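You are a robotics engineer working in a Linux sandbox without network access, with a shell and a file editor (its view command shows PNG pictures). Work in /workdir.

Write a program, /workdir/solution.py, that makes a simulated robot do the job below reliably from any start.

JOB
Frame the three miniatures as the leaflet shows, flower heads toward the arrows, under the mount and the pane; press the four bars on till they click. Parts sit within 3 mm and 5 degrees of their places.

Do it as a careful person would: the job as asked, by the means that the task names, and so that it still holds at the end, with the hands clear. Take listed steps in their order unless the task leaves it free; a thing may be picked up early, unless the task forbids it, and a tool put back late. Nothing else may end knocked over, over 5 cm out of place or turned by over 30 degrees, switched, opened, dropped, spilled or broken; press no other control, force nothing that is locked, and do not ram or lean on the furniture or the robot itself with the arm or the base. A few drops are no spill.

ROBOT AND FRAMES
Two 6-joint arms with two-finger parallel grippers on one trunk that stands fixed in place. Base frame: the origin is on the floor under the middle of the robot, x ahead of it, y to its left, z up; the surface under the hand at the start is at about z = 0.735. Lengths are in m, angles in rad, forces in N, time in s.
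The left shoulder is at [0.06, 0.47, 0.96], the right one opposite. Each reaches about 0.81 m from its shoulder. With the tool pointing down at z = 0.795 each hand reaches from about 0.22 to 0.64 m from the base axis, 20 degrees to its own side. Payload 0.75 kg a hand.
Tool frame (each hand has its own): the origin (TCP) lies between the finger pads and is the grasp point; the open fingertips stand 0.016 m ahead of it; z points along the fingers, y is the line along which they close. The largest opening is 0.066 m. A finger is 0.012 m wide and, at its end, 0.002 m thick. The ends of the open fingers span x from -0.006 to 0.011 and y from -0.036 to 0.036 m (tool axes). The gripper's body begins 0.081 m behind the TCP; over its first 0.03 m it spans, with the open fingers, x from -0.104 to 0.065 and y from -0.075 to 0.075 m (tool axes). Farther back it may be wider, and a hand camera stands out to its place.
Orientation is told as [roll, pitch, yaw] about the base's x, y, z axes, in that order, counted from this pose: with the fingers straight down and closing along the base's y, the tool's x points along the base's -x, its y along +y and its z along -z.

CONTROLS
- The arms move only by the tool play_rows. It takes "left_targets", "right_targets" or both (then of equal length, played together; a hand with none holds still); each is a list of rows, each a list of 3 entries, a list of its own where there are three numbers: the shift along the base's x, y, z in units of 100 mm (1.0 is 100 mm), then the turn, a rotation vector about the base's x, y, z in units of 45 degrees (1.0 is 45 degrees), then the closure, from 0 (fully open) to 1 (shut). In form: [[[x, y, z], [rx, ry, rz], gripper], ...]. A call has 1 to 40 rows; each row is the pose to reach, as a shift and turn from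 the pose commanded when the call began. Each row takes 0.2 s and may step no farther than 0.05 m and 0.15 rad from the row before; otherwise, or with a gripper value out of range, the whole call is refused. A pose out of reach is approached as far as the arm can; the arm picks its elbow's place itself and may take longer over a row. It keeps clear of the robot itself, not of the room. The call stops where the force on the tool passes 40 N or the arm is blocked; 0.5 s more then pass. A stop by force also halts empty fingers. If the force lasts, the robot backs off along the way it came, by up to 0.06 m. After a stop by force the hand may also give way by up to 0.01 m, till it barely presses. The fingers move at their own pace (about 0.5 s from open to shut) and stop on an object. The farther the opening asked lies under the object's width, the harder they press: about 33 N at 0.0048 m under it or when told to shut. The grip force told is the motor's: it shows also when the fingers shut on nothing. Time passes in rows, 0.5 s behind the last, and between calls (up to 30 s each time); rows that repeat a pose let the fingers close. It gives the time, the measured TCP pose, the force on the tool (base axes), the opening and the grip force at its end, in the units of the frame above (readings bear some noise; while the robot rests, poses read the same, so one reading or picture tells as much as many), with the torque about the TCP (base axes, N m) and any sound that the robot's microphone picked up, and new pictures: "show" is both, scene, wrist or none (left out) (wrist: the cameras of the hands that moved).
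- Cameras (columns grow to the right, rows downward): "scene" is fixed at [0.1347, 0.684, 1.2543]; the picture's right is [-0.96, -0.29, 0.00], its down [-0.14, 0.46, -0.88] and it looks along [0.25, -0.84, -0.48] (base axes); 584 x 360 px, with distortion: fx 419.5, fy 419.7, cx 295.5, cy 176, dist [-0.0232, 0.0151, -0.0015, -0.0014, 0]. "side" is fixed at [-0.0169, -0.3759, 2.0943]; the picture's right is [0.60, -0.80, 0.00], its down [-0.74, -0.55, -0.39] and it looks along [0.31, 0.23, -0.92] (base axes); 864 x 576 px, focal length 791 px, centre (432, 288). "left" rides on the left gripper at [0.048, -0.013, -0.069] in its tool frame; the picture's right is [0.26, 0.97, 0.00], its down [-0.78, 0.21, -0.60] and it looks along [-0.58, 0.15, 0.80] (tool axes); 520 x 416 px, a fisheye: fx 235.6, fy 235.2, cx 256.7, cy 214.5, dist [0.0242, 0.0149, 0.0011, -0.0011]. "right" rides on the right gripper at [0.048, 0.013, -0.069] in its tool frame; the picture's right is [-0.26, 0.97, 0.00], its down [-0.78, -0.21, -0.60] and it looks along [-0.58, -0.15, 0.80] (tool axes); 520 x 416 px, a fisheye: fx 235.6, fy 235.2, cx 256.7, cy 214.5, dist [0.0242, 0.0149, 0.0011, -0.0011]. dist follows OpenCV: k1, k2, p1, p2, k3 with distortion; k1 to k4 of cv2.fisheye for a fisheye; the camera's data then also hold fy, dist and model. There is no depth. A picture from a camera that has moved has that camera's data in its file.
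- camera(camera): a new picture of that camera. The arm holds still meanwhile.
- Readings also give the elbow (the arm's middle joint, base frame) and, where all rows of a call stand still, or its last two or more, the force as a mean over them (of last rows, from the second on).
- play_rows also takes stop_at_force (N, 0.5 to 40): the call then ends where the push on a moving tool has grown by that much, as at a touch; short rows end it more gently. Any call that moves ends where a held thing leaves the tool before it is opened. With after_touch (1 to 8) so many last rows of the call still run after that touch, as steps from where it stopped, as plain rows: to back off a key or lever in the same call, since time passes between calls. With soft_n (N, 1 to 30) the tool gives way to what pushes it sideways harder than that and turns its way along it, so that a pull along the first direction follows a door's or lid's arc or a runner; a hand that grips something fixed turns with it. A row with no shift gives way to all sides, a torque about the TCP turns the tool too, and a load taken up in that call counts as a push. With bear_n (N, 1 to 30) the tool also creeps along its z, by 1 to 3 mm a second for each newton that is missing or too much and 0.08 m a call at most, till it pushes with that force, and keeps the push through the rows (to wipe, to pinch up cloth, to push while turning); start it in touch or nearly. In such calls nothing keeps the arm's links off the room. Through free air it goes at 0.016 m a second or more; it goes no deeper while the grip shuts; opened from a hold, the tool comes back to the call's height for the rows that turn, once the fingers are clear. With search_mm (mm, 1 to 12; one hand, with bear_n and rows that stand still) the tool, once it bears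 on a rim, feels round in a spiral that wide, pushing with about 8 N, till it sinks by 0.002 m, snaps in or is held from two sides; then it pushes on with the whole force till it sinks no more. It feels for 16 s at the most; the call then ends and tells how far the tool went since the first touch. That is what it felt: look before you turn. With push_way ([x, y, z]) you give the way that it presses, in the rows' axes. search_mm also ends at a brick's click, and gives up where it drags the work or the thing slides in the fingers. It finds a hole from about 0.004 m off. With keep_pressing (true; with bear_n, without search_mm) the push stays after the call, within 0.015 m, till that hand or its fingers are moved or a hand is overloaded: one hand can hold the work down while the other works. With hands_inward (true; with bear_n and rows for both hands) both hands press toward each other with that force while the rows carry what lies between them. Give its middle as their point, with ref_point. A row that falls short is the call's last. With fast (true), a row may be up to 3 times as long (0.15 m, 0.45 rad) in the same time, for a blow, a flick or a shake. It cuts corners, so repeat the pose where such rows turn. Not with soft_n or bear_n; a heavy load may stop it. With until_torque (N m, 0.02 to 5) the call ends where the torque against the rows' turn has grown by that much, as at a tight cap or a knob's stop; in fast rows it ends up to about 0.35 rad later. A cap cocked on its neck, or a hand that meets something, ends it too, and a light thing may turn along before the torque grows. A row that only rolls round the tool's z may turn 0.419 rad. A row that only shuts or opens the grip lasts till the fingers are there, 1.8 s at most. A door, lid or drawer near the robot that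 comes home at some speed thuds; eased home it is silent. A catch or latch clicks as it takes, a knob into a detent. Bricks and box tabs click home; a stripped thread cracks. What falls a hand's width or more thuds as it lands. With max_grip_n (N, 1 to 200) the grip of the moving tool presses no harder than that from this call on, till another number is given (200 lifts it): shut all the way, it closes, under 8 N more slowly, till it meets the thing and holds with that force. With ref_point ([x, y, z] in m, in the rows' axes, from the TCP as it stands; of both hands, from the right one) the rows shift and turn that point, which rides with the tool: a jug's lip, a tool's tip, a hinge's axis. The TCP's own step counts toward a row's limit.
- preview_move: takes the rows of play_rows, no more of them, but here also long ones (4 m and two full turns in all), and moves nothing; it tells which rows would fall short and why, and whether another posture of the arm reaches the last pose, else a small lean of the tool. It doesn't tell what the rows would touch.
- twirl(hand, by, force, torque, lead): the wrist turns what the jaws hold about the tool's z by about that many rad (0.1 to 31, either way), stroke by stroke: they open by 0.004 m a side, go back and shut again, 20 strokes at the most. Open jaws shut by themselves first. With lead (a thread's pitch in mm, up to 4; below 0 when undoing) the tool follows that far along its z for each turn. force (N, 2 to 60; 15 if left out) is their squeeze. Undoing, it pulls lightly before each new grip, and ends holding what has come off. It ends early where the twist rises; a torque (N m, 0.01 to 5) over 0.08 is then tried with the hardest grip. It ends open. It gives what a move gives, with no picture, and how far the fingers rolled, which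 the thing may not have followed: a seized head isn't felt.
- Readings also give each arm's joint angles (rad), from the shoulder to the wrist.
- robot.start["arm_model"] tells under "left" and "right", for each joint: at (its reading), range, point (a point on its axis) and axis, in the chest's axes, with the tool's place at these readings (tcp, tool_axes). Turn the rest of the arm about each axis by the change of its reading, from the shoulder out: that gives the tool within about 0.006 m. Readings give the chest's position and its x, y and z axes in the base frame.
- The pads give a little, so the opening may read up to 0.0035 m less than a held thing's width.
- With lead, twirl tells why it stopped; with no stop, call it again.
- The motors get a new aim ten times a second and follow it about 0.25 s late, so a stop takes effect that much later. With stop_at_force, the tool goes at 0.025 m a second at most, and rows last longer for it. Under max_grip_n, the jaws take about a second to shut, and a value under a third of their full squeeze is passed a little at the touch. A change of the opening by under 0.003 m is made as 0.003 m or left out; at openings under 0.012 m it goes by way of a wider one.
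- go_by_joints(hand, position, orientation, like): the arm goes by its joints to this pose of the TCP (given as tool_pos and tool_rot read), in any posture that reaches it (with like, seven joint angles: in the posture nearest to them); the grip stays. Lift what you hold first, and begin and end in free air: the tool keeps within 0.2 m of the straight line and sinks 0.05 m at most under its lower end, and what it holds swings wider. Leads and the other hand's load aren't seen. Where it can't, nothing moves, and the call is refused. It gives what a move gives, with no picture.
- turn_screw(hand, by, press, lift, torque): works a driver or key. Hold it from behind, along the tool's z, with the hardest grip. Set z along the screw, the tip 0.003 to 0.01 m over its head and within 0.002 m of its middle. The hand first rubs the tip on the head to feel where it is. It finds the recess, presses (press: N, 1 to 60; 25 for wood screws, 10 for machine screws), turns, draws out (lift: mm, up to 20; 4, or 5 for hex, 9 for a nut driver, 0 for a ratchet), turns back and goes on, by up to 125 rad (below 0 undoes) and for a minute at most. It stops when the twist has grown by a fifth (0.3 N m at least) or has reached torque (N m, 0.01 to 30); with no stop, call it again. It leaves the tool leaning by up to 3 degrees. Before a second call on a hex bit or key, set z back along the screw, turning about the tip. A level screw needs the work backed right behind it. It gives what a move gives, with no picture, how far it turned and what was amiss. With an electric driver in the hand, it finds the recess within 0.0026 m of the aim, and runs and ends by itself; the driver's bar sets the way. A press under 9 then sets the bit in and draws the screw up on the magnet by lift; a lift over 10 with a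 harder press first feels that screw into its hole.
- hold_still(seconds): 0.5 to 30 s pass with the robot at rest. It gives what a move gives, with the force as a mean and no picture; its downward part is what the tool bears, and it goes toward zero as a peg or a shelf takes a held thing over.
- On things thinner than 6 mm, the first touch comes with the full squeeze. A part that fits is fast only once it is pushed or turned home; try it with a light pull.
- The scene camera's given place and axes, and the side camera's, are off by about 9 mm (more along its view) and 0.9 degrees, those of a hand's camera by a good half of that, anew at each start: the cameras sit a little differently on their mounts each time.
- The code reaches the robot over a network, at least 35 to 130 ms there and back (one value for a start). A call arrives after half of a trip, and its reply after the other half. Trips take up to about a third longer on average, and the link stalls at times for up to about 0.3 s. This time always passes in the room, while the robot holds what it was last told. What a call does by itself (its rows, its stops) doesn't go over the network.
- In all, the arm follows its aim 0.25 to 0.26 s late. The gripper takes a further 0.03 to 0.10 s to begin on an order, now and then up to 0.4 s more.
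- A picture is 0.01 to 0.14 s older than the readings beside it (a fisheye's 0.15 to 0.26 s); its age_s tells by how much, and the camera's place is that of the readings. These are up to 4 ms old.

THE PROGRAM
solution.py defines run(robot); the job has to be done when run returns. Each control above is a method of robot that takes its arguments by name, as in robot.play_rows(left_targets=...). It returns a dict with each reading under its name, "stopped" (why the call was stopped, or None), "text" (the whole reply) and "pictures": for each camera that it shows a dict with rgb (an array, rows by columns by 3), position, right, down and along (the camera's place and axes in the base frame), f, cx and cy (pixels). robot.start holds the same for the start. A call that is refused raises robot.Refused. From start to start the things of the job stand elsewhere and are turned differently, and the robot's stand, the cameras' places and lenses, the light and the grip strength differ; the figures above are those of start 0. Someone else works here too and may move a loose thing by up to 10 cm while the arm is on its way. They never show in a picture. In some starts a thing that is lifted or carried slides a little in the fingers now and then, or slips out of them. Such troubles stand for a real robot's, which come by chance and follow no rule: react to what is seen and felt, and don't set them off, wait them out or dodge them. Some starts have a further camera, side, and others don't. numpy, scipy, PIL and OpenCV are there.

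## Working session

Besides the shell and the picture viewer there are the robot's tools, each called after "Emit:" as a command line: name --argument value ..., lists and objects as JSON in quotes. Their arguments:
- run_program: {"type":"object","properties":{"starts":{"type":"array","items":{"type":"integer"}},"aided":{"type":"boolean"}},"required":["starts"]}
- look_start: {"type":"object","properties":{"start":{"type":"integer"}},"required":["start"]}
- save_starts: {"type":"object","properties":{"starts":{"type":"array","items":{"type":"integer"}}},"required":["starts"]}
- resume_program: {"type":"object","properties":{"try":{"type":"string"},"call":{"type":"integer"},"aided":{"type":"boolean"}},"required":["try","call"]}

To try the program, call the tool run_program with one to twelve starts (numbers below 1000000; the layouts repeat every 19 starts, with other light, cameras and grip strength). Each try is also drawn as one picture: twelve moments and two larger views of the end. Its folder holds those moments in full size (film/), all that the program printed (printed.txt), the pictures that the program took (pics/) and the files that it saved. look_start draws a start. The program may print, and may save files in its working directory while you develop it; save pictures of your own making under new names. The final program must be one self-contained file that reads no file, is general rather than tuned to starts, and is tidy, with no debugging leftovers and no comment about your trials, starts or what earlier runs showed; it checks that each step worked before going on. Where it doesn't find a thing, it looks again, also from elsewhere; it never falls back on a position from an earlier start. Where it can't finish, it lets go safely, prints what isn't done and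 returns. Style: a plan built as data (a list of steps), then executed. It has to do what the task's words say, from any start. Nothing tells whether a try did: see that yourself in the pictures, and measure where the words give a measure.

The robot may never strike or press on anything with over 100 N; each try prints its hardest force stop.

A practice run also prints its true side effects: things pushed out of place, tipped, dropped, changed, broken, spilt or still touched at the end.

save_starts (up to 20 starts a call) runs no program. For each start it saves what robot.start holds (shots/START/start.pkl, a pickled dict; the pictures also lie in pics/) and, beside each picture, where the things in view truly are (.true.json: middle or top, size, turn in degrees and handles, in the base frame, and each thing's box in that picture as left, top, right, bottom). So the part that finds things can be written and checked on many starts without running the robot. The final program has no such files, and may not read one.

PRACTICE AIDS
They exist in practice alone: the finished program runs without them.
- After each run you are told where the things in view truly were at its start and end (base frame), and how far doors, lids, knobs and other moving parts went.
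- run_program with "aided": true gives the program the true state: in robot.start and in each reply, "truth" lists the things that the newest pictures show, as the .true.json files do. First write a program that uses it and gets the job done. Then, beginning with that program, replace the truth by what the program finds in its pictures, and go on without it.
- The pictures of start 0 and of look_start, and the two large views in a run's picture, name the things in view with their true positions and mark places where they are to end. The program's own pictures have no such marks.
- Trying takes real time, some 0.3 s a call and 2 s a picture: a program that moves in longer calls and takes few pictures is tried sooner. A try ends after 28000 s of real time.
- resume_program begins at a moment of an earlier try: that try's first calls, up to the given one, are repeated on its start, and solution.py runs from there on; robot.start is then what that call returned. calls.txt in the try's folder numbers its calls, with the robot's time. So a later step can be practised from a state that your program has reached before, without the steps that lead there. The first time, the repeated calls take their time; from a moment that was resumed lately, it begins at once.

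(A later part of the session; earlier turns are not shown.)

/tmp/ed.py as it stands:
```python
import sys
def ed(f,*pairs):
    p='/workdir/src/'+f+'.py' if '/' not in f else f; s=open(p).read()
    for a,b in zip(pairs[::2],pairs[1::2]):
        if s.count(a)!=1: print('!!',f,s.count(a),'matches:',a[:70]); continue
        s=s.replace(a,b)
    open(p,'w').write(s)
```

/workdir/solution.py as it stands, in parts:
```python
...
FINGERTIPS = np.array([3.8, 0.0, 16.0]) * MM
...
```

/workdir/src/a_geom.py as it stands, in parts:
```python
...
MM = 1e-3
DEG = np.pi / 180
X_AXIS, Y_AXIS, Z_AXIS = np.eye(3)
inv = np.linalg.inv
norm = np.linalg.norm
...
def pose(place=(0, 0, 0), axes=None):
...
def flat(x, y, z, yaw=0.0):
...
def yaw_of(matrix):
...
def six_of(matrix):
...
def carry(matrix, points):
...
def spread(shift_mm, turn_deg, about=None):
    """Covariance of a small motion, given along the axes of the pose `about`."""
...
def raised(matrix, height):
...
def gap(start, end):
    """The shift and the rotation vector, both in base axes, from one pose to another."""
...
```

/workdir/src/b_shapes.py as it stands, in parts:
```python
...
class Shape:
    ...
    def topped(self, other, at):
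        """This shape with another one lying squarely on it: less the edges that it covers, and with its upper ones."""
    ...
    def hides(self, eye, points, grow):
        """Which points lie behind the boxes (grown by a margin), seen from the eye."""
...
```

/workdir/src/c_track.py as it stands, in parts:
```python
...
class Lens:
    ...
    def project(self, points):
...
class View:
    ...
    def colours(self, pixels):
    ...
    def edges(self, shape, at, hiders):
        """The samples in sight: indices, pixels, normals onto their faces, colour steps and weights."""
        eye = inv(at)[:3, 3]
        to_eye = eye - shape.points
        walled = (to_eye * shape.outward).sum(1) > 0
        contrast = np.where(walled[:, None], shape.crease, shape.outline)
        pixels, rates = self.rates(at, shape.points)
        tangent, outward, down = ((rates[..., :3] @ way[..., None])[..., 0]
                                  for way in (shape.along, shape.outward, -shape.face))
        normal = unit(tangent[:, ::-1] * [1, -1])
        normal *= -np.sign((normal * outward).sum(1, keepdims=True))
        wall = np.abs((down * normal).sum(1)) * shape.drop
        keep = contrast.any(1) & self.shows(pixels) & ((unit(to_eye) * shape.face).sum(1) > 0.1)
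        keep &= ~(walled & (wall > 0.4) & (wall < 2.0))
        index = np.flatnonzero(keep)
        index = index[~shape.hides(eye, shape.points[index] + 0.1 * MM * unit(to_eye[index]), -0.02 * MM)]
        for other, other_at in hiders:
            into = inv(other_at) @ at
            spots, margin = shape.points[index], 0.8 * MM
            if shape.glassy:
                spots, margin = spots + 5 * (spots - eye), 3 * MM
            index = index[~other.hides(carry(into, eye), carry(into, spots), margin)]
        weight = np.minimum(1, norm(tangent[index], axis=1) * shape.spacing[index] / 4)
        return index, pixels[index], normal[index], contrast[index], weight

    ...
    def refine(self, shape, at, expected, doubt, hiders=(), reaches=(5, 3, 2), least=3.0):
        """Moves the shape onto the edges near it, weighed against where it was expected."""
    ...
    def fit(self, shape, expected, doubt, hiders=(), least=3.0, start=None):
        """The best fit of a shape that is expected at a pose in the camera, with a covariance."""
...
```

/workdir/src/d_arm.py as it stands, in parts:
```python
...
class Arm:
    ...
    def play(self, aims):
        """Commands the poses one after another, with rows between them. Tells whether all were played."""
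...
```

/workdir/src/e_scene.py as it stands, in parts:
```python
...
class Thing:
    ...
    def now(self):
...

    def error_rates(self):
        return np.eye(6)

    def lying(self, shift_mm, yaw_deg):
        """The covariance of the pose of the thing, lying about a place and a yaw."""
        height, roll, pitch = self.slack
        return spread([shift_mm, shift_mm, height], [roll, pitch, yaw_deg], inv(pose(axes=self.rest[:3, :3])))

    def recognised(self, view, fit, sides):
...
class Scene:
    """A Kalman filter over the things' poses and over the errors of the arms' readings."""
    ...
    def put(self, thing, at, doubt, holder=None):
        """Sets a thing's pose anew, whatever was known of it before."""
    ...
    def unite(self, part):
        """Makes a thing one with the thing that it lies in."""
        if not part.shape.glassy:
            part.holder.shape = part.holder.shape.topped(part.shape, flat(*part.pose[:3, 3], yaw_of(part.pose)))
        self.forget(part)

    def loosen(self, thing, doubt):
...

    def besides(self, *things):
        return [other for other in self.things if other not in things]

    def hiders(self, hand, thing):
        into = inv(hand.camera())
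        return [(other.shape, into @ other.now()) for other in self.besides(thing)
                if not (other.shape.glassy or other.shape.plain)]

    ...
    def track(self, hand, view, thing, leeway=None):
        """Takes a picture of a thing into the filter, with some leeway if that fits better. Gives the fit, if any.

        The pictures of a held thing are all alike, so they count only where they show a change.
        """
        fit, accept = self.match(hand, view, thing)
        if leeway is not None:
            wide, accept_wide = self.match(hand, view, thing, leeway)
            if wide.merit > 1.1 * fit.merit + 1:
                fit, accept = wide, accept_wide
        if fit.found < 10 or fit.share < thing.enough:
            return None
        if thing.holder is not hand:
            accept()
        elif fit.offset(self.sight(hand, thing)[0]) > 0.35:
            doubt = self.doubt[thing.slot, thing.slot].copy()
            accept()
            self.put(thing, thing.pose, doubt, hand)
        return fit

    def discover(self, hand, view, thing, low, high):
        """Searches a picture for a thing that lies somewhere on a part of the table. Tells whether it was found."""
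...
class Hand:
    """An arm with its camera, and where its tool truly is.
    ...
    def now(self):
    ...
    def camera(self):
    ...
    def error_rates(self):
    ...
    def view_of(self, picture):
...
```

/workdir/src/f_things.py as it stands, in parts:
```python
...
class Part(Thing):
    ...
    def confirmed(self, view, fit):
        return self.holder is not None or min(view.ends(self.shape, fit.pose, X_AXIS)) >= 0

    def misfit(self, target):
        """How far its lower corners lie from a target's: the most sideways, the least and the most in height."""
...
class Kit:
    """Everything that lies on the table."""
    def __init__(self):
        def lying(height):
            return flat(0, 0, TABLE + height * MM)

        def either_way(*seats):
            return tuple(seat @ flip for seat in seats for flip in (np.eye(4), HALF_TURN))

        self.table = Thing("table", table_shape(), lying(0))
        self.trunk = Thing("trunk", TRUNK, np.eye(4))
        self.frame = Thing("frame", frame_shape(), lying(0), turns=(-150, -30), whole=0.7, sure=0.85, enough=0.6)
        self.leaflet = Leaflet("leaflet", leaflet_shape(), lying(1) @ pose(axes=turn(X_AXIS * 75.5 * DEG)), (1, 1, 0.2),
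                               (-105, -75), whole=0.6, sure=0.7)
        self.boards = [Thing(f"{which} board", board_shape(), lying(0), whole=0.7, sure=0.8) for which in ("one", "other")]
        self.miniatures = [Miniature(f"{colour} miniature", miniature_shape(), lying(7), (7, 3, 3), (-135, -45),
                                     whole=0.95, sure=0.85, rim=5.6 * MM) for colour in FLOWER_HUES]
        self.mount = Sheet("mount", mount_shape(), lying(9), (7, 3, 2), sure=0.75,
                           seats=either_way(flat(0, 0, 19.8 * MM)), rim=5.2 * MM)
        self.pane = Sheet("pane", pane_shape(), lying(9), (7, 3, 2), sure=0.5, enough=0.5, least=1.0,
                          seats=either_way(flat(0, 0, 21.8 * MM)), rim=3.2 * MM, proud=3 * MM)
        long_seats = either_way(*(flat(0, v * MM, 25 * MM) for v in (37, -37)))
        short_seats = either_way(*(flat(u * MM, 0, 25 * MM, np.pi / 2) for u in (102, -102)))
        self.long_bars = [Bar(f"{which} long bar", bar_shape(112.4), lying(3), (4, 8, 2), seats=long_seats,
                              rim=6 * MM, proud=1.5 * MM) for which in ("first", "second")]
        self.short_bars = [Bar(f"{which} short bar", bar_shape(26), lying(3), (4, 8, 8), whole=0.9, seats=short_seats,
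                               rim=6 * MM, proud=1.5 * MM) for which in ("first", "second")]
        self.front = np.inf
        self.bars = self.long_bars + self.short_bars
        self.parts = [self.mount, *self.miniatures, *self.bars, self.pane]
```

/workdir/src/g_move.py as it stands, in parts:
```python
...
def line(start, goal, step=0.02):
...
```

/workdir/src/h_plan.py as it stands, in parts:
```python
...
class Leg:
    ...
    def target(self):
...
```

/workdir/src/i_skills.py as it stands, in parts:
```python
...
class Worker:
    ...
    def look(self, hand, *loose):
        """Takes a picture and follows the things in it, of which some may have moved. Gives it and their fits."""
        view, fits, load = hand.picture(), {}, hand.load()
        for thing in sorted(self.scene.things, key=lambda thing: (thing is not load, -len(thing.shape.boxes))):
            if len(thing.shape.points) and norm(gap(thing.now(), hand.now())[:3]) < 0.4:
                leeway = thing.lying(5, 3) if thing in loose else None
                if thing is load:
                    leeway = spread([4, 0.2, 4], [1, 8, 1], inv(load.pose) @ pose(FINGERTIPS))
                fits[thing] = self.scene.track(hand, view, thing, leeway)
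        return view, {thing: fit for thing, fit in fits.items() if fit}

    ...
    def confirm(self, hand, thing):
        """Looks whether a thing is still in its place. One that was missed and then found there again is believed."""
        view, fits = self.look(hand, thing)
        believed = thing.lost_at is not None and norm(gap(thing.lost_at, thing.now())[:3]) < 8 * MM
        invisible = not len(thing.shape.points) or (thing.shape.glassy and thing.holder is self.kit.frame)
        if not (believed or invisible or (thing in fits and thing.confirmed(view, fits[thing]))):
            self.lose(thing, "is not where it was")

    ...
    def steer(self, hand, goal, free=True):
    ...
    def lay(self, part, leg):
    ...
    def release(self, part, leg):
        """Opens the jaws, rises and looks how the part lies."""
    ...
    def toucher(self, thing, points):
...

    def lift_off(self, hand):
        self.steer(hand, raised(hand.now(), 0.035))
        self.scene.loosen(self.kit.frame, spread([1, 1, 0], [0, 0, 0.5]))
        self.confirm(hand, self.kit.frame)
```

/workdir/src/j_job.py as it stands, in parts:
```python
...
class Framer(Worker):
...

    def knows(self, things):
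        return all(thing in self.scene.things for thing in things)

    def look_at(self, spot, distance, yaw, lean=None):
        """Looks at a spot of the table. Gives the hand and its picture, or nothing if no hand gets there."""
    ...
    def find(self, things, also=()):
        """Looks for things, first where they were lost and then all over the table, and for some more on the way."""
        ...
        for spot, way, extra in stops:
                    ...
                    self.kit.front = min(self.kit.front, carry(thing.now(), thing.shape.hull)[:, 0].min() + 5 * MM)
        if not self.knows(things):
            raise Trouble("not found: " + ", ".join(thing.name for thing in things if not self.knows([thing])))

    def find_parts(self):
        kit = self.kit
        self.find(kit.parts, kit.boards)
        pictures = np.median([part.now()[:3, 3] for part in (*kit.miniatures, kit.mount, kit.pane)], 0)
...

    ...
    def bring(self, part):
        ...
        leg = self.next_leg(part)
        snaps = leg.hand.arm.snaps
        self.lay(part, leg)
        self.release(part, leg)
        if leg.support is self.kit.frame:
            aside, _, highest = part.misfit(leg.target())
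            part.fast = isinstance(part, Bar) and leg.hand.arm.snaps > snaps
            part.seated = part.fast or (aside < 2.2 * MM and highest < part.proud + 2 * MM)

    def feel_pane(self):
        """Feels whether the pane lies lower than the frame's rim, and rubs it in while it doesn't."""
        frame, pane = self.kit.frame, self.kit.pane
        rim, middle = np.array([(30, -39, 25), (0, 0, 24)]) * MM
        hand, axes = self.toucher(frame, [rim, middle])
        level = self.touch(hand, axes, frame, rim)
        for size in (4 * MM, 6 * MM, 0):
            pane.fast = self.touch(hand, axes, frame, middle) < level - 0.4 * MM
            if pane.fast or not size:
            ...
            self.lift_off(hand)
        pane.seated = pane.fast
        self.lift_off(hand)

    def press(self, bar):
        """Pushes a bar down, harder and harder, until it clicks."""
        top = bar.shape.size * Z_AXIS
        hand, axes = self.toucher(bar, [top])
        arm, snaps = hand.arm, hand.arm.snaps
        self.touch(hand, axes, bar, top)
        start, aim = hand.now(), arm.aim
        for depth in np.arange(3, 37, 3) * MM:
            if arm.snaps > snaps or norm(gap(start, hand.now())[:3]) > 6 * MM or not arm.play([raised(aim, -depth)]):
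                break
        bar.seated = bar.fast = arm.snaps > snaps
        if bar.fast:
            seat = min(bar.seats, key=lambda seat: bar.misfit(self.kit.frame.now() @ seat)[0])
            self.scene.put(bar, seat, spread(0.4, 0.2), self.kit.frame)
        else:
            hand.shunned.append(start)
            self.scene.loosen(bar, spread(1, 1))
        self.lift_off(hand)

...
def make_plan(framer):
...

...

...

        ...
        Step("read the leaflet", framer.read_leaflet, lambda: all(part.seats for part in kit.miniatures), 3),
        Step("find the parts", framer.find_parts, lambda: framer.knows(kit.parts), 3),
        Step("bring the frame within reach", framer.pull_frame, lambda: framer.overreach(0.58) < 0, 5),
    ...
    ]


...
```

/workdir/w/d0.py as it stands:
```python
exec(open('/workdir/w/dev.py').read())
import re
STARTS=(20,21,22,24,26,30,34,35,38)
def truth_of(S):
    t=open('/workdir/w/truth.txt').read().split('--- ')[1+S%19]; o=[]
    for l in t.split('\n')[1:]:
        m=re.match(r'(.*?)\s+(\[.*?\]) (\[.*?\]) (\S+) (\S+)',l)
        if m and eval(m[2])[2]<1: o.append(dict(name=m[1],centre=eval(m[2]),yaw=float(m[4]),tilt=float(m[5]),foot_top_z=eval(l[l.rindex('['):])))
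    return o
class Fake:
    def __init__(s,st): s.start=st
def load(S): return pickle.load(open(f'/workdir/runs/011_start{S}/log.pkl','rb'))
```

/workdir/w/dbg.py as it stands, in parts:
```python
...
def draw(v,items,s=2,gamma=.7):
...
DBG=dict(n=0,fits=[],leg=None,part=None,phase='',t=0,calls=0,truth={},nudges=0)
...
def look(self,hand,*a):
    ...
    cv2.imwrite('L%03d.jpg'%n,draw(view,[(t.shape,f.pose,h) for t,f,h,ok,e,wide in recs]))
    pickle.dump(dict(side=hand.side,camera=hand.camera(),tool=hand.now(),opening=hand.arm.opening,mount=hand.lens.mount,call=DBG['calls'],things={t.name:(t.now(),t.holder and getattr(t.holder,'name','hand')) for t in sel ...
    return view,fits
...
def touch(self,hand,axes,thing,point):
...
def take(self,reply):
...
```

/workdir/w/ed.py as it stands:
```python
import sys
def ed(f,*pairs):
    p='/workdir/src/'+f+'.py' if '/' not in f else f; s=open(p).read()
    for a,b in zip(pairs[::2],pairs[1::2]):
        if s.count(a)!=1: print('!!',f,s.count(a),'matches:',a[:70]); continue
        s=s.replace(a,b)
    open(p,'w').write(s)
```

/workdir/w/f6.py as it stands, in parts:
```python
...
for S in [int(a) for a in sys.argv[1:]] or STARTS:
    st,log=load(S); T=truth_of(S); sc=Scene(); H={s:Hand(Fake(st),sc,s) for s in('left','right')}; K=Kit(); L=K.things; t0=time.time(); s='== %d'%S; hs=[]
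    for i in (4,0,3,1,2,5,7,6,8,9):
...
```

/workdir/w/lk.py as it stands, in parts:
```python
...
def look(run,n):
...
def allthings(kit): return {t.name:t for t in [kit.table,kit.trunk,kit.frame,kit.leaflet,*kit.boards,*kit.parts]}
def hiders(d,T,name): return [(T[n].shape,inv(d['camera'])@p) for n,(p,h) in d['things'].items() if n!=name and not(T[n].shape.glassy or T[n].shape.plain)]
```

```bash
cd /workdir; awk '/== pick pane/,/== pick first long/' runs/012_start1/printed.txt | sed 's/ oboard:[^ ]*//g; s/ leafl[^ ]*//g; s/ [fs]long[^ ]*//g' | cut -c1-200 | head -48; awk '/== pick pink/,/== pick purple/' runs/012_start1/printed.txt | sed 's/ oboard:[^ ]*//g; s/ leafl[^ ]*//g; s/ [fs]long[^ ]*//g' | cut -c1-200
```

```text
== pick pane left grip [-9.   0.  12.4] lean 20 roll 0 on frame from [497.6 268.4 750.2] to [407.2 -32.4 757.1]
 L79 t=309 c244 n0 frame:36/0.95(1.2mm,0.1d) pane:149/1.00
     tool [-0.7 -2.6 76.2] [0. 0. 0.] w 66.0
 L80 t=311 c246 n0 pane:196/1.00
     tool [-2.4  0.2 25.7] [-0.1 -0.  -0. ] w 66.0
 L81 t=313 c248 n0 pane:194/1.00
     tool [-0.3  0.7  8.3] [ 0.  -0.1 -0.1] w 66.0
 L82 t=316 c252 n3 pane:190/0.99
     tool [-0.6  0.5  0.3] [-0.1  0.2  0.3] w 66.0
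 L83 t=316 c253 n0 pane:191/1.00
     tool [-0.6  0.6  0.2] [-0.1  0.2  0.3] w 66.0
 L84 t=318 c255 n0 pane:174/1.00
     held [-0.3  0.1 -0.5] [ 0.1  0.1 -0.3] w 58.9
 L85 t=320 c257 n0 paneW:157/0.91(2.0mm,0.1d)
     held [-2.2  0.1 -1. ] [ 0.1  0.2 -0.3] w 58.9
== lay pane left grip [-11.5  -0.1  12.6] lean 20 roll -0 on frame from [498.2 266.3 782.6] to [407.2 -32.5 757.1]
 L86 t=324 c259 n0 pane:36/0.95 frame:237/1.00 mount!:44/0.24 fshort:57/0.70
     held [ 0.2 -0.   0.2] [-0.1  0.7 -0.1]  part [-2.1  1.1 39.1] [-0.3  0.9 -0.2] F [0.  0.2 4. ] w 58.9
 L87 t=326 c261 n0 frame:216/0.97 mount!:43/0.21 fshort:61/0.76
     held [ 0.2 -0.   0.2] [-0.1  0.7 -0.1]  part [ 0.3  0.5 17.3] [ 0.1 -0.1  0.2] F [ 2.7 -2.5  3.2] w 58.9
 L88 t=332 c268 n6 frame:204/0.95 mount!:87/0.42 fshort:44/0.80
     held [ 0.2 -0.   0.2] [-0.1  0.7 -0.1]  part [-0.4 -0.2  5.6] [-0.2  0.3 -0.2] F [-8.2  9.7 -1.5] w 58.9
 L89 t=333 c270 n1 frame:202/0.95 mount!:73/0.44 fshort:37/0.84
     held [ 0.2 -0.   0.2] [-0.1  0.7 -0.1]  part [-1.4 -0.1  2.2] [0. 0. 0.] F [  9.4 -11.6   2.1] w 58.9
   TRUTH clear pane [403. -27. 760.] -85.0 1
 L90 t=337 c273 n0 frame:237/1.00 mount!:68/0.35 fshort:62/0.74 pane!:0/0.00  part [-1.3  0.   0. ] [-0.  -0.  -0.2] F [-2.3  1.8 -6.4] w 66.0
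== touch frame [ 30. -39.  25.] right lean 5
 L91 t=348 c276 n0 frame:175/0.99 mount!:62/0.46 fshort:12/0.62
 L92 t=349 c278 n0 frame:147/0.94 mount:75/0.63 fshort:17/0.61
   tips [ 26.5 -36.9  24.9] z 24.77 F [-4.4, -7.3, 10.0]
== touch frame [ 0.  0. 24.] right lean 5
 L93 t=357 c285 n5 frame:157/0.80 mount:117/0.74 fshort:17/0.59
 L94 t=359 c287 n0 frame:154/0.84 mount:109/0.65 fshort!:19/0.53
   tips [-2.9  1.9 24.6] z 24.60 F [-7.6, -9.4, 8.7]
   [ 0.4  0.4 -0.1] 10N   [3.8 4.4 0.4] 6N   [0.8 3.  0.2] 2N   [-1.2 -2.3 -1.1] 0N   [ 3.7 -3.6 -1.3] 5N   [ 3.1 -1.1 -1.2] 5N
 L95 t=371 c299 n4 frame:159/0.85(1.2mm,0.1d) mount:113/0.71 fshort!:16/0.48
== touch frame [ 0.  0. 24.] right lean 5
 L96 t=373 c301 n0 frame:151/0.78 mount:111/0.70 fshort:16/0.57
 L97 t=375 c303 n0 frame:154/0.83 mount:105/0.70 fshort!:18/0.51
   tips [-3.8  3.4 23.4] z 23.45 F [-2.1, -2.2, 7.0]

 L98 t=380 c309 n4 frame:161/0.85 mount:107/0.72 fshort!:16/0.52
== pick first long bar right grip [ 5.2 -1.7 20. ] lean 5 roll 5 on frame from [ 497.7 -157.6  740.3] to [370.9 -34.3 760.5]
== pick pink miniature left grip [-6.5  0.  17.2] lean 10 roll 0 on frame from [330.  169.8 745.2] to [400.9  26.1 748.8]
 L12 t=104 c26 n0 frame!:8/1.00 mount:42/0.67(1.4mm,0.4d) pink:55/1.00 purpl:32/1.00 yello:43/1.00 pane:46/0.96(1.1mm,1.1d)
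     tool [-2.8  0.9 74.7] [ 0.   0.3 -0.2] w 54.1
 L13 t=106 c28 n0 mount:41/0.92 pink:74/1.00 purpl:35/1.00 yello:51/1.00 pane:21/0.91
     tool [ 2.4  0.8 25.3] [-0.   0.3  0. ] w 54.1
 L14 t=108 c31 n1 mount:40/0.87 pink:83/1.00 purpl:35/1.00 yello:54/1.00 pane:16/0.92
     tool [ 0.4 -0.5  9.4] [-0.6 -0.4  0.1] w 54.1
 L15 t=111 c35 n3 mount:37/0.88 pink:89/1.00 purpl:35/1.00 yello:55/1.00 pane:16/1.00
     tool [-1.  -0.5  0.2] [-0.4 -0.4  0. ] w 54.1
 L16 t=111 c36 n0 mount:38/0.89 pink:89/1.00 purpl:35/1.00 yello:55/1.00 pane:16/1.00
     tool [-1.  -0.5  0.2] [-0.5 -0.4  0. ] w 54.1
 L17 t=113 c38 n0 pink=:68/1.00 mount:35/0.92 purpl:35/1.00 yello:55/1.00 pane:23/0.90
     held [ 0.3  0.1 -0.1] [0.3 0.4 0. ] w 40.9
 L18 t=115 c40 n0 pink:67/0.99 mount:33/0.94 purpl:34/1.00 yello:50/1.00 pane:29/0.93
     held [-0.1  0.   0.1] [0.3 0.5 0.3] w 40.9
== lay pink miniature left grip [-6.6 -0.  17.1] lean 11 roll -0 on frame from [329.5 168.8 775.6] to [402.4  26.  748.8]
 L19 t=118 c42 n0 pink=:67/1.00 frame:239/1.00 mount:61/0.89 purpl!:8/1.00 yello:25/1.00
     held [-0.  0.  0.] [ 0. -0. -0.]  part [-3.3 -4.7 38.1] [-0.6  0.9 -0.3] F [-5.   6.6  3.5] w 40.9
 L20 t=120 c44 n0 pink=:68/1.00 frame:258/1.00 mount:49/0.93 yello:15/1.00
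     held [-0.  0.  0.] [ 0. -0. -0.]  part [ 5.8  1.4 25.1] [ 0.2 -0.6 -0.2] F [-10.2  11.6   3.3] w 40.9
 L21 t=128 c53 n8 pink=:67/1.00 frame:226/1.00 mount:54/0.93 yello:10/1.00
     held [-0.  0.  0.] [ 0. -0. -0.]  part [-1.1 -0.9  6.7] [0.1 0.5 0.2] F [ 7.1 -7.8  0.9] w 40.9
 L22 t=131 c57 n3 pink=:68/1.00 frame:229/1.00 mount:48/0.91 yello:10/1.00
     held [-0.  0.  0.] [ 0. -0. -0.]  part [ 0.2 -0.3  7.2] [0.3 0.3 0.2] F [-5.2  6.3 -1.5] w 40.9
 L23 t=132 c59 n1 pink:67/1.00 frame:226/1.00 mount:43/0.92
     held [ 0.5 -0.  -0.3] [-0.  -0.7 -0.1]  part [ 0.2 -0.7  1.3] [ 0.2 -0.3 -0.2] F [-8.   8.2  2.4] w 40.9
 L24 t=134 c61 n1 pink=:55/1.00 frame:240/1.00 mount:44/0.94
     held [ 0.5 -0.  -0.3] [-0.  -0.7 -0.1]  part [ 0.3  0.  -0.4] [ 0.4 -0.3 -0.3] F [-3.9  5.9  5.4] w 40.9
   TRUTH pink cosmos miniature [399.  29. 752.] -85.0 0
 L25 t=137 c64 n0 frame:263/1.00 mount:59/0.91 pink:51/1.00(1.2mm,0.2d) yello:25/1.00 pane!:7/1.00  part [ 0.5  0.  -1.1] [ 0.2  0.  -0.3] F [-2.1  1.6 -6.1] w 49.9
== pick purple miniature left grip [-6.   0.  16.6] lean 20 roll 0 on frame from [314.5 329.3 746.2] to [406.9 -33.8 748.9]
```

```bash
cd /workdir; python3 w/mont.py /tmp/m.jpg 2 0.8 crop=0,0,1040,700 runs/012_start1/L084.jpg runs/012_start1/L085.jpg runs/012_start1/L086.jpg runs/012_start1/L089.jpg
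```

```text
(no output)
```

View /tmp/m.jpg

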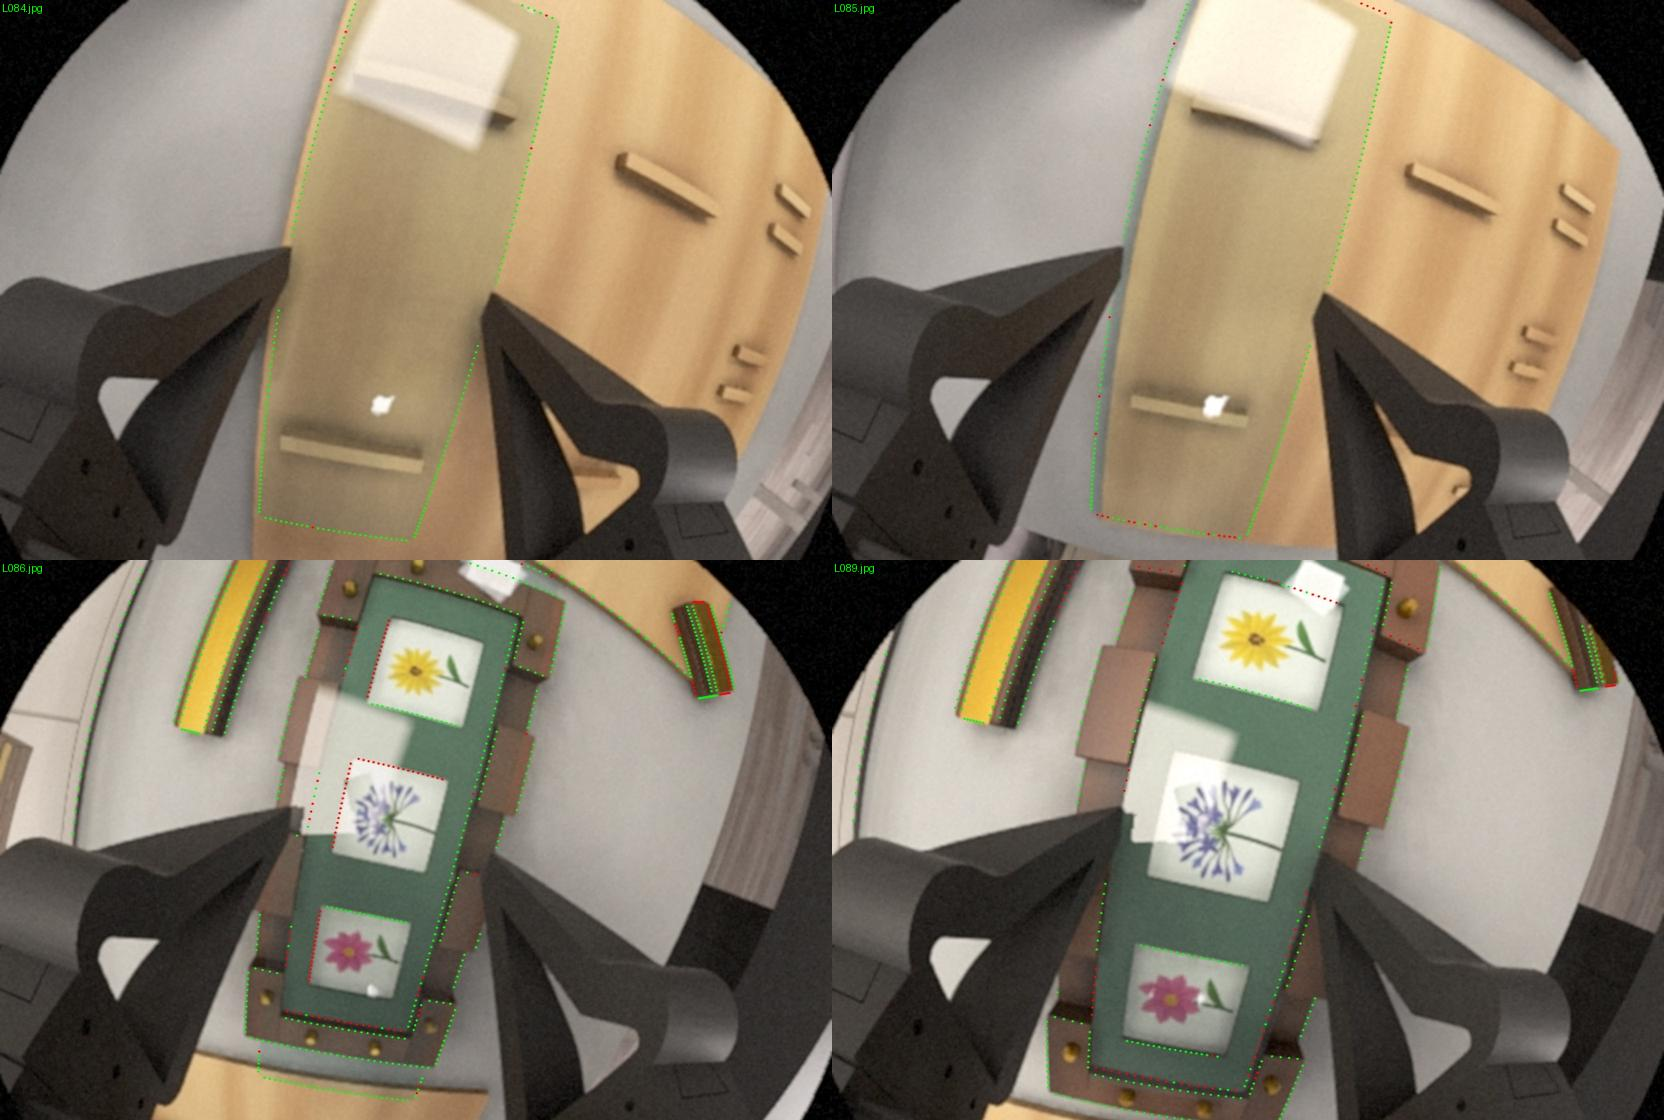

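```bash
cd /workdir; cat > /tmp/t4.py <<'E'
import sys; sys.path.insert(0,'/workdir/w')
from lk import *
T=allthings(Kit()); D={n:look('012_start1',n) for n in (84,85,86)}
held=inv(D[84]['tool'])@D[84]['things']['pane'][0]; sh=T['pane'].shape; ims=[]
for n,d in D.items():
    v=d['view']; at=inv(d['camera'])@d['tool']@held; hid=hiders(d,T,'pane')
    dn=spread([.8,.3,.8],[.8,1,1],inv(held)@pose(FINGERTIPS))
    for nm,f in (('tight',v.refine(sh,at,at,dn,hid,(2,2),1)),('narrow',v.fit(sh,at,dn,hid,1)),('wide',v.fit(sh,at,dn+spread([4,.2,4],[1,8,1],inv(held)@pose(FINGERTIPS)),hid,1))):
        e=six_of(inv(at)@f.pose); print(n,nm,f.found,'%.2f %.2f merit %.0f'%(f.share,f.error,f.merit),e[:3]*1e3,e[3:]/DEG)
    row=[]
    for u in(-95,95):
        uu,vv=np.meshgrid(np.arange(-15,15,.15)+u,np.arange(40,-40,-.3)); P=np.stack([uu,vv,uu*0+1],-1)*1e-3
        im=v.colours(v.project(carry(at,P))); im=((im-im.mean((0,1)))*2.5+128).clip(0,255).astype(np.uint8)[...,::-1].copy(); cv2.line(im,(100,0),(100,25),(0,0,255)); row.append(im)
    ims+=row
cv2.imwrite('/tmp/m.jpg',np.hstack(ims))
E
export OMP_NUM_THREADS=1 OPENBLAS_NUM_THREADS=1; python3 /tmp/t4.py
```

```text
84 tight 173 1.00 0.30 merit 208 [ 0.09  0.02 -0.  ] [-0.05  0.03 -0.  ]
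84 narrow 173 1.00 0.30 merit 208 [0.09 0.02 0.  ] [-0.05  0.03 -0.  ]
84 wide 174 1.00 0.30 merit 210 [ 0.13  0.01 -0.  ] [-0.06  0.05 -0.01]
85 tight 150 0.86 0.31 merit 154 [0.15 0.02 0.13] [-0.01  0.1  -0.02]
85 narrow 150 0.86 0.31 merit 154 [0.16 0.02 0.13] [-0.02  0.1  -0.02]
85 wide 157 0.91 0.31 merit 170 [1.98 0.03 0.14] [-0.04  0.14 -0.02]
86 tight 36 0.96 0.37 merit 39 [0.13 0.01 0.19] [ 0.   -0.06 -0.  ]
86 narrow 35 0.93 0.37 merit 37 [0.16 0.02 0.2 ] [-0.01 -0.05  0.02]
86 wide 36 0.95 0.36 merit 39 [0.86 0.03 0.13] [0.06 0.42 0.03]
```

View /tmp/m.jpg

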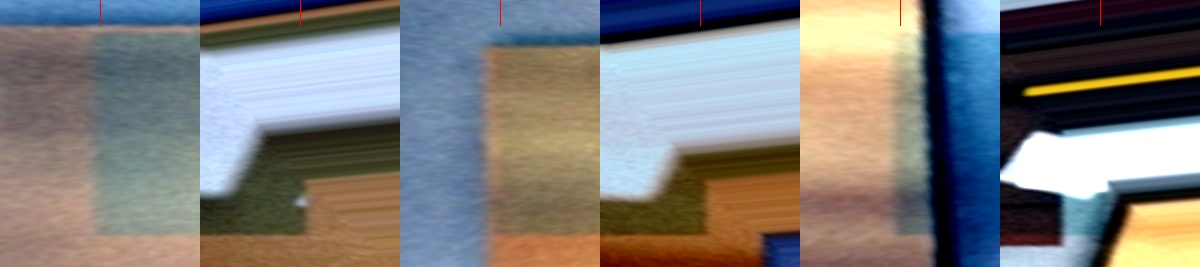

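```bash
cd /workdir; cat > /tmp/e2.py <<'E'
import sys; sys.path.insert(0,'/workdir/w')
from ed import ed
ed('c_track',
'''            index = index[~other.hides(carry(into, eye), carry(into, spots), margin)]
''','''            hidden = partial(other.hides, carry(into, eye), carry(into, spots))
            index = index[~hidden(margin) | (other.plain and hidden(-2.5 * MM))]
''',
'''        """The samples in sight: indices, pixels, normals onto their faces, colour steps and weights."""''',
'''        """The samples in sight: indices, pixels, normals onto their faces, colour steps and weights.

        The faint edges of glass count only where the ground behind them is plain.
        """''')
ed('e_scene',
'''                if not (other.shape.glassy or other.shape.plain)]''','''                if not other.shape.glassy and other.shape.plain <= thing.shape.glassy]''',
'''            if wide.merit > 1.1 * fit.merit + 1:''','''            if wide.merit > 1.13 * fit.merit + 1:''',
'''    def besides(self, *things):''','''    def knows(self, *things):
        return all(thing in self.things and (not isinstance(thing.holder, Thing) or self.knows(thing.holder))
                   for thing in things)

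    def besides(self, *things):''',
'''    def error_rates(self):
        return np.eye(6)

    def lying''','''    def error_rates(self):
        return np.eye(6)

    @property
    def framed(self):
        return isinstance(self.holder, Thing) and not self.holder.shape.plain

    def lying''')
ed('f_things','return self.holder is not None or min','return self.framed or min',
'''rim=6 * MM, proud=1.5 * MM) for which in ("first", "second")]
        self.short''','''enough=0.45, rim=6 * MM, proud=1.5 * MM) for which in ("first", "second")]
        self.short''',
'''rim=6 * MM, proud=1.5 * MM) for which in ("first", "second")]
        self.front''','''enough=0.45, rim=6 * MM, proud=1.5 * MM) for which in ("first", "second")]
        self.front''',
'''        self.bars = self.long_bars + self.short_bars
        self.parts = [self.mount, *self.miniatures, *self.bars, self.pane]''','''        self.bars = self.long_bars + self.short_bars
        self.parts = [self.mount, *self.miniatures, *self.bars, self.pane]

    def loose_parts(self):
        return [part for part in self.parts if not part.seated]''')
ed('i_skills',
'''if len(thing.shape.points) and norm(gap(thing.now(), hand.now())[:3]) < 0.4:''','''if len(thing.shape.points) and self.scene.knows(thing) and norm(gap(thing.now(), hand.now())[:3]) < 0.4:''',
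'''(thing.shape.glassy and thing.holder is self.kit.frame)''','''(thing.shape.glassy and thing.framed)''',
'''    def lift_off(self, hand):
        self.steer(hand, raised(hand.now(), 0.035))
        self.scene.loosen(self.kit.frame, spread([1, 1, 0], [0, 0, 0.5]))
        self.confirm(hand, self.kit.frame)''','''    def bear_down(self, hand):
        """Pushes straight down, harder and harder, until there is a click. Tells whether there was one."""
        arm, snaps, start, aim = hand.arm, hand.arm.snaps, hand.now(), hand.arm.aim
        for _ in range(13):
            drift = carry(hand.now(), FINGERTIPS) - carry(start, FINGERTIPS)
            aim = pose((-0.7 * drift[0], -0.7 * drift[1], -3 * MM)) @ aim
            if arm.snaps > snaps or norm(drift) > 6 * MM or not arm.play([aim]):
                break
        return arm.snaps > snaps

    def lift_off(self, hand):
        self.steer(hand, raised(hand.now(), 0.035))
        self.scene.loosen(self.kit.frame, spread([1.5, 1.5, 0], [0, 0, 0.8]))
        self.confirm(hand, self.kit.frame)''')
s=open('/workdir/src/j_job.py').read()
s=s.replace('''    def knows(self, things):
        return all(thing in self.scene.things for thing in things)

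''','')
import re
s=re.sub(r'(self|framer)\.knows\(\[([\w.]+)\]\)',r'\1.scene.knows(\2)',s).replace('self.knows(things)','self.scene.knows(*things)').replace('framer.knows(kit.parts)','framer.scene.knows(*kit.loose_parts())')
open('/workdir/src/j_job.py','w').write(s)
ed('j_job','self.find(kit.parts, kit.boards)','self.find(kit.loose_parts(), kit.boards)',
'''        snaps = leg.hand.arm.snaps
        self.lay(part, leg)
        self.release(part, leg)
        if leg.support is self.kit.frame:
            aside, _, highest = part.misfit(leg.target())
            part.fast = isinstance(part, Bar) and leg.hand.arm.snaps > snaps
            part.seated = part.fast or (aside < 2.2 * MM and highest < part.proud + 2 * MM)
''','''        snaps = leg.hand.arm.snaps
        self.lay(part, leg)
        self.release(part, leg)
        if part.framed:
            aside, _, highest = part.misfit(leg.target())
            part.seated = aside < 2.2 * MM and highest < part.proud + 2 * MM
            if leg.hand.arm.snaps > snaps if isinstance(part, Bar) else part.seated and isinstance(part, Miniature):
                self.build_in(part)

    def build_in(self, part):
        """Counts a part as one with the frame from now on."""
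        seat = min(part.seats, key=lambda seat: part.misfit(self.kit.frame.now() @ seat)[0])
        part.seated = part.fast = True
        part.pose = seat if isinstance(part, Bar) else flat(*part.pose[:2, 3], seat[2, 3], yaw_of(part.pose))
        self.scene.unite(part)
''',
'''        pane.seated = pane.fast
        self.lift_off(hand)
''','''        pane.seated = pane.fast
        for sheet in (self.kit.mount, pane) if pane.fast else ():
            self.build_in(sheet)
        self.lift_off(hand)
''',
'''        """Pushes a bar down, harder and harder, until it clicks."""
        top = bar.shape.size * Z_AXIS
        hand, axes = self.toucher(bar, [top])
        arm, snaps = hand.arm, hand.arm.snaps
        self.touch(hand, axes, bar, top)
        start, aim = hand.now(), arm.aim
        for depth in np.arange(3, 37, 3) * MM:
            if arm.snaps > snaps or norm(gap(start, hand.now())[:3]) > 6 * MM or not arm.play([raised(aim, -depth)]):
                break
        bar.seated = bar.fast = arm.snaps > snaps
        if bar.fast:
            seat = min(bar.seats, key=lambda seat: bar.misfit(self.kit.frame.now() @ seat)[0])
            self.scene.put(bar, seat, spread(0.4, 0.2), self.kit.frame)
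        else:
            hand.shunned.append(start)
            self.scene.loosen(bar, spread(1, 1))
''','''        """Presses a bar on until it clicks. One that doesn't is to be laid anew."""
        top = bar.shape.size * Z_AXIS
        hand, axes = self.toucher(bar, [top])
        snaps = hand.arm.snaps
        self.touch(hand, axes, bar, top)
        if hand.arm.snaps > snaps or self.bear_down(hand):
            self.build_in(bar)
        else:
            bar.seated = False
            hand.shunned.append(hand.now())
            self.scene.loosen(bar, spread(1, 1))
''')
ed('e_scene','part.holder.shape.topped(part.shape, flat(*part.pose[:3, 3], yaw_of(part.pose)))','part.holder.shape.topped(part.shape, part.pose)')
ed('/workdir/w/dbg.py',"pickle.dump(dict(side=hand.side,","pickle.dump(dict(lens=DBG['W'].hands[0].robot.start['pictures'][hand.side]|dict(rgb=None),shape=self.kit.frame.shape.__dict__ if n%1==0 and 0 else None,seated={p.name:p.pose for p in self.kit.parts if p.fast},side=hand.side,")
ed('/workdir/w/f6.py','L=K.things','L=[K.frame,K.leaflet,*K.boards,*K.parts]')
E
python3 /tmp/e2.py; sed -i 's/,shape=self.kit.frame.shape.__dict__ if n%1==0 and 0 else None//' w/dbg.py; export OMP_NUM_THREADS=1 OPENBLAS_NUM_THREADS=1; (python3 w/f6.py 20 21 22 24 26 > /tmp/fa.txt & python3 w/f6.py 30 34 35 38 > /tmp/fb.txt; wait); cat /tmp/fa.txt /tmp/fb.txt
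```

```text
== 20 |4 frame leafl mount pink yello flong fshort sshort |0 oboard purpl |3 |1 slong pane |2 |5 |7 oboard |6 |8 |9   48s             
== 21 |4 frame leafl mount pink purpl yello fshort sshort |0 oboard |3 |1 pane |2 |5 |7 oboard flong slong |6 |8 |9   53s             
== 22 |4 frame leafl purpl yello fshort |0 oboard mount pink pane |3 |1 |2 |5 oboard flong slong sshort |7 |6 |8 |9   53s             
== 24 |4 frame leafl oboard mount pink yello fshort |0 oboard purpl |3 |1 pane |2 |5 flong |7 slong sshort |6 |8 |9   53s             
== 26 |4 |0 frame pink yello fshort sshort |3 oboard mount purpl pane |1 flong |2 |5 leafl slong |7 oboard |6 |8 |9   45s         flong(-39,0,0.6 z6)    
== 30 |4 frame leafl purpl fshort |0 oboard mount pink yello pane |3 |1 |2 |5 oboard flong |7 slong sshort |6 |8 |9   54s             
== 34 |4 |0 frame oboard pink purpl yello flong fshort |3 mount |1 leafl pane |2 |5 sshort |7 oboard slong |6 |8 |9   58s             
== 35 |4 frame |0 oboard pink pane |3 purpl |1 mount yello |2 |5 leafl fshort sshort |7 flong |6 oboard slong |8 |9   69s             
== 38 |4 frame leafl pink purpl yello fshort |0 oboard mount pane |3 |1 |2 |5 flong slong |7 |6 sshort |8 |9   55s    NO-oboard         
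```

```bash
cd /workdir; cat > /tmp/t5.py <<'E'
exec(open('/workdir/w/d0.py').read())
ims=[]
for S,idx,names in ((26,(4,0,3,1),('frame','first long bar')),(38,(4,0,3,1,2,5,7,6),('frame','one board','other board'))):
    st,log=load(S); sc=Scene(); H={s:Hand(Fake(st),sc,s) for s in('left','right')}; K=Kit(); L=[t for t in [K.frame,*K.boards,*K.parts] if t.name in names]
    for i in idx:
        side,rep,pic=log[i]; h=H[side]; h.arm.take(rep); v=h.view_of(pic); c=h.camera()[:3,3]
        for th in list(sc.things): sc.track(h,v,th)
        for th in L:
            if th not in sc.things and sc.discover(h,v,th,np.array([.18,c[1]-.35]),np.array([.8,c[1]+.35])): print(S,i,th.name,th.now()[:3,3])
        if (S,i) in((26,1),(38,7),(38,5),(38,3)): ims.append(draw(v,[(t.shape,inv(h.camera())@t.now()) for t in sc.things],s=1.5))
    print([(t['name'],t['centre'][:2]) for t in truth_of(S) if 'board' in t['name'] or 'long' in t['name']])
sheet(ims,'/tmp/m.jpg',2)
E
export OMP_NUM_THREADS=1 OPENBLAS_NUM_THREADS=1; python3 /tmp/t5.py
```

```text
26 0 frame [0.47 0.08 0.73]
26 1 first long bar [ 0.59 -0.17  0.74]
[('long frame bar', [0.617, -0.18]), ('long frame bar', [0.475, -0.22]), ('board for pictures', [0.458, 0.37]), ('board for frame bars', [0.45, -0.22])]
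38 4 frame [ 0.45 -0.13  0.74]
38 0 one board [0.44 0.17 0.73]
[('long frame bar', [0.557, -0.261]), ('long frame bar', [0.454, -0.428]), ('board for frame bars', [0.429, -0.425]), ('board for pictures', [0.442, 0.168])]
```

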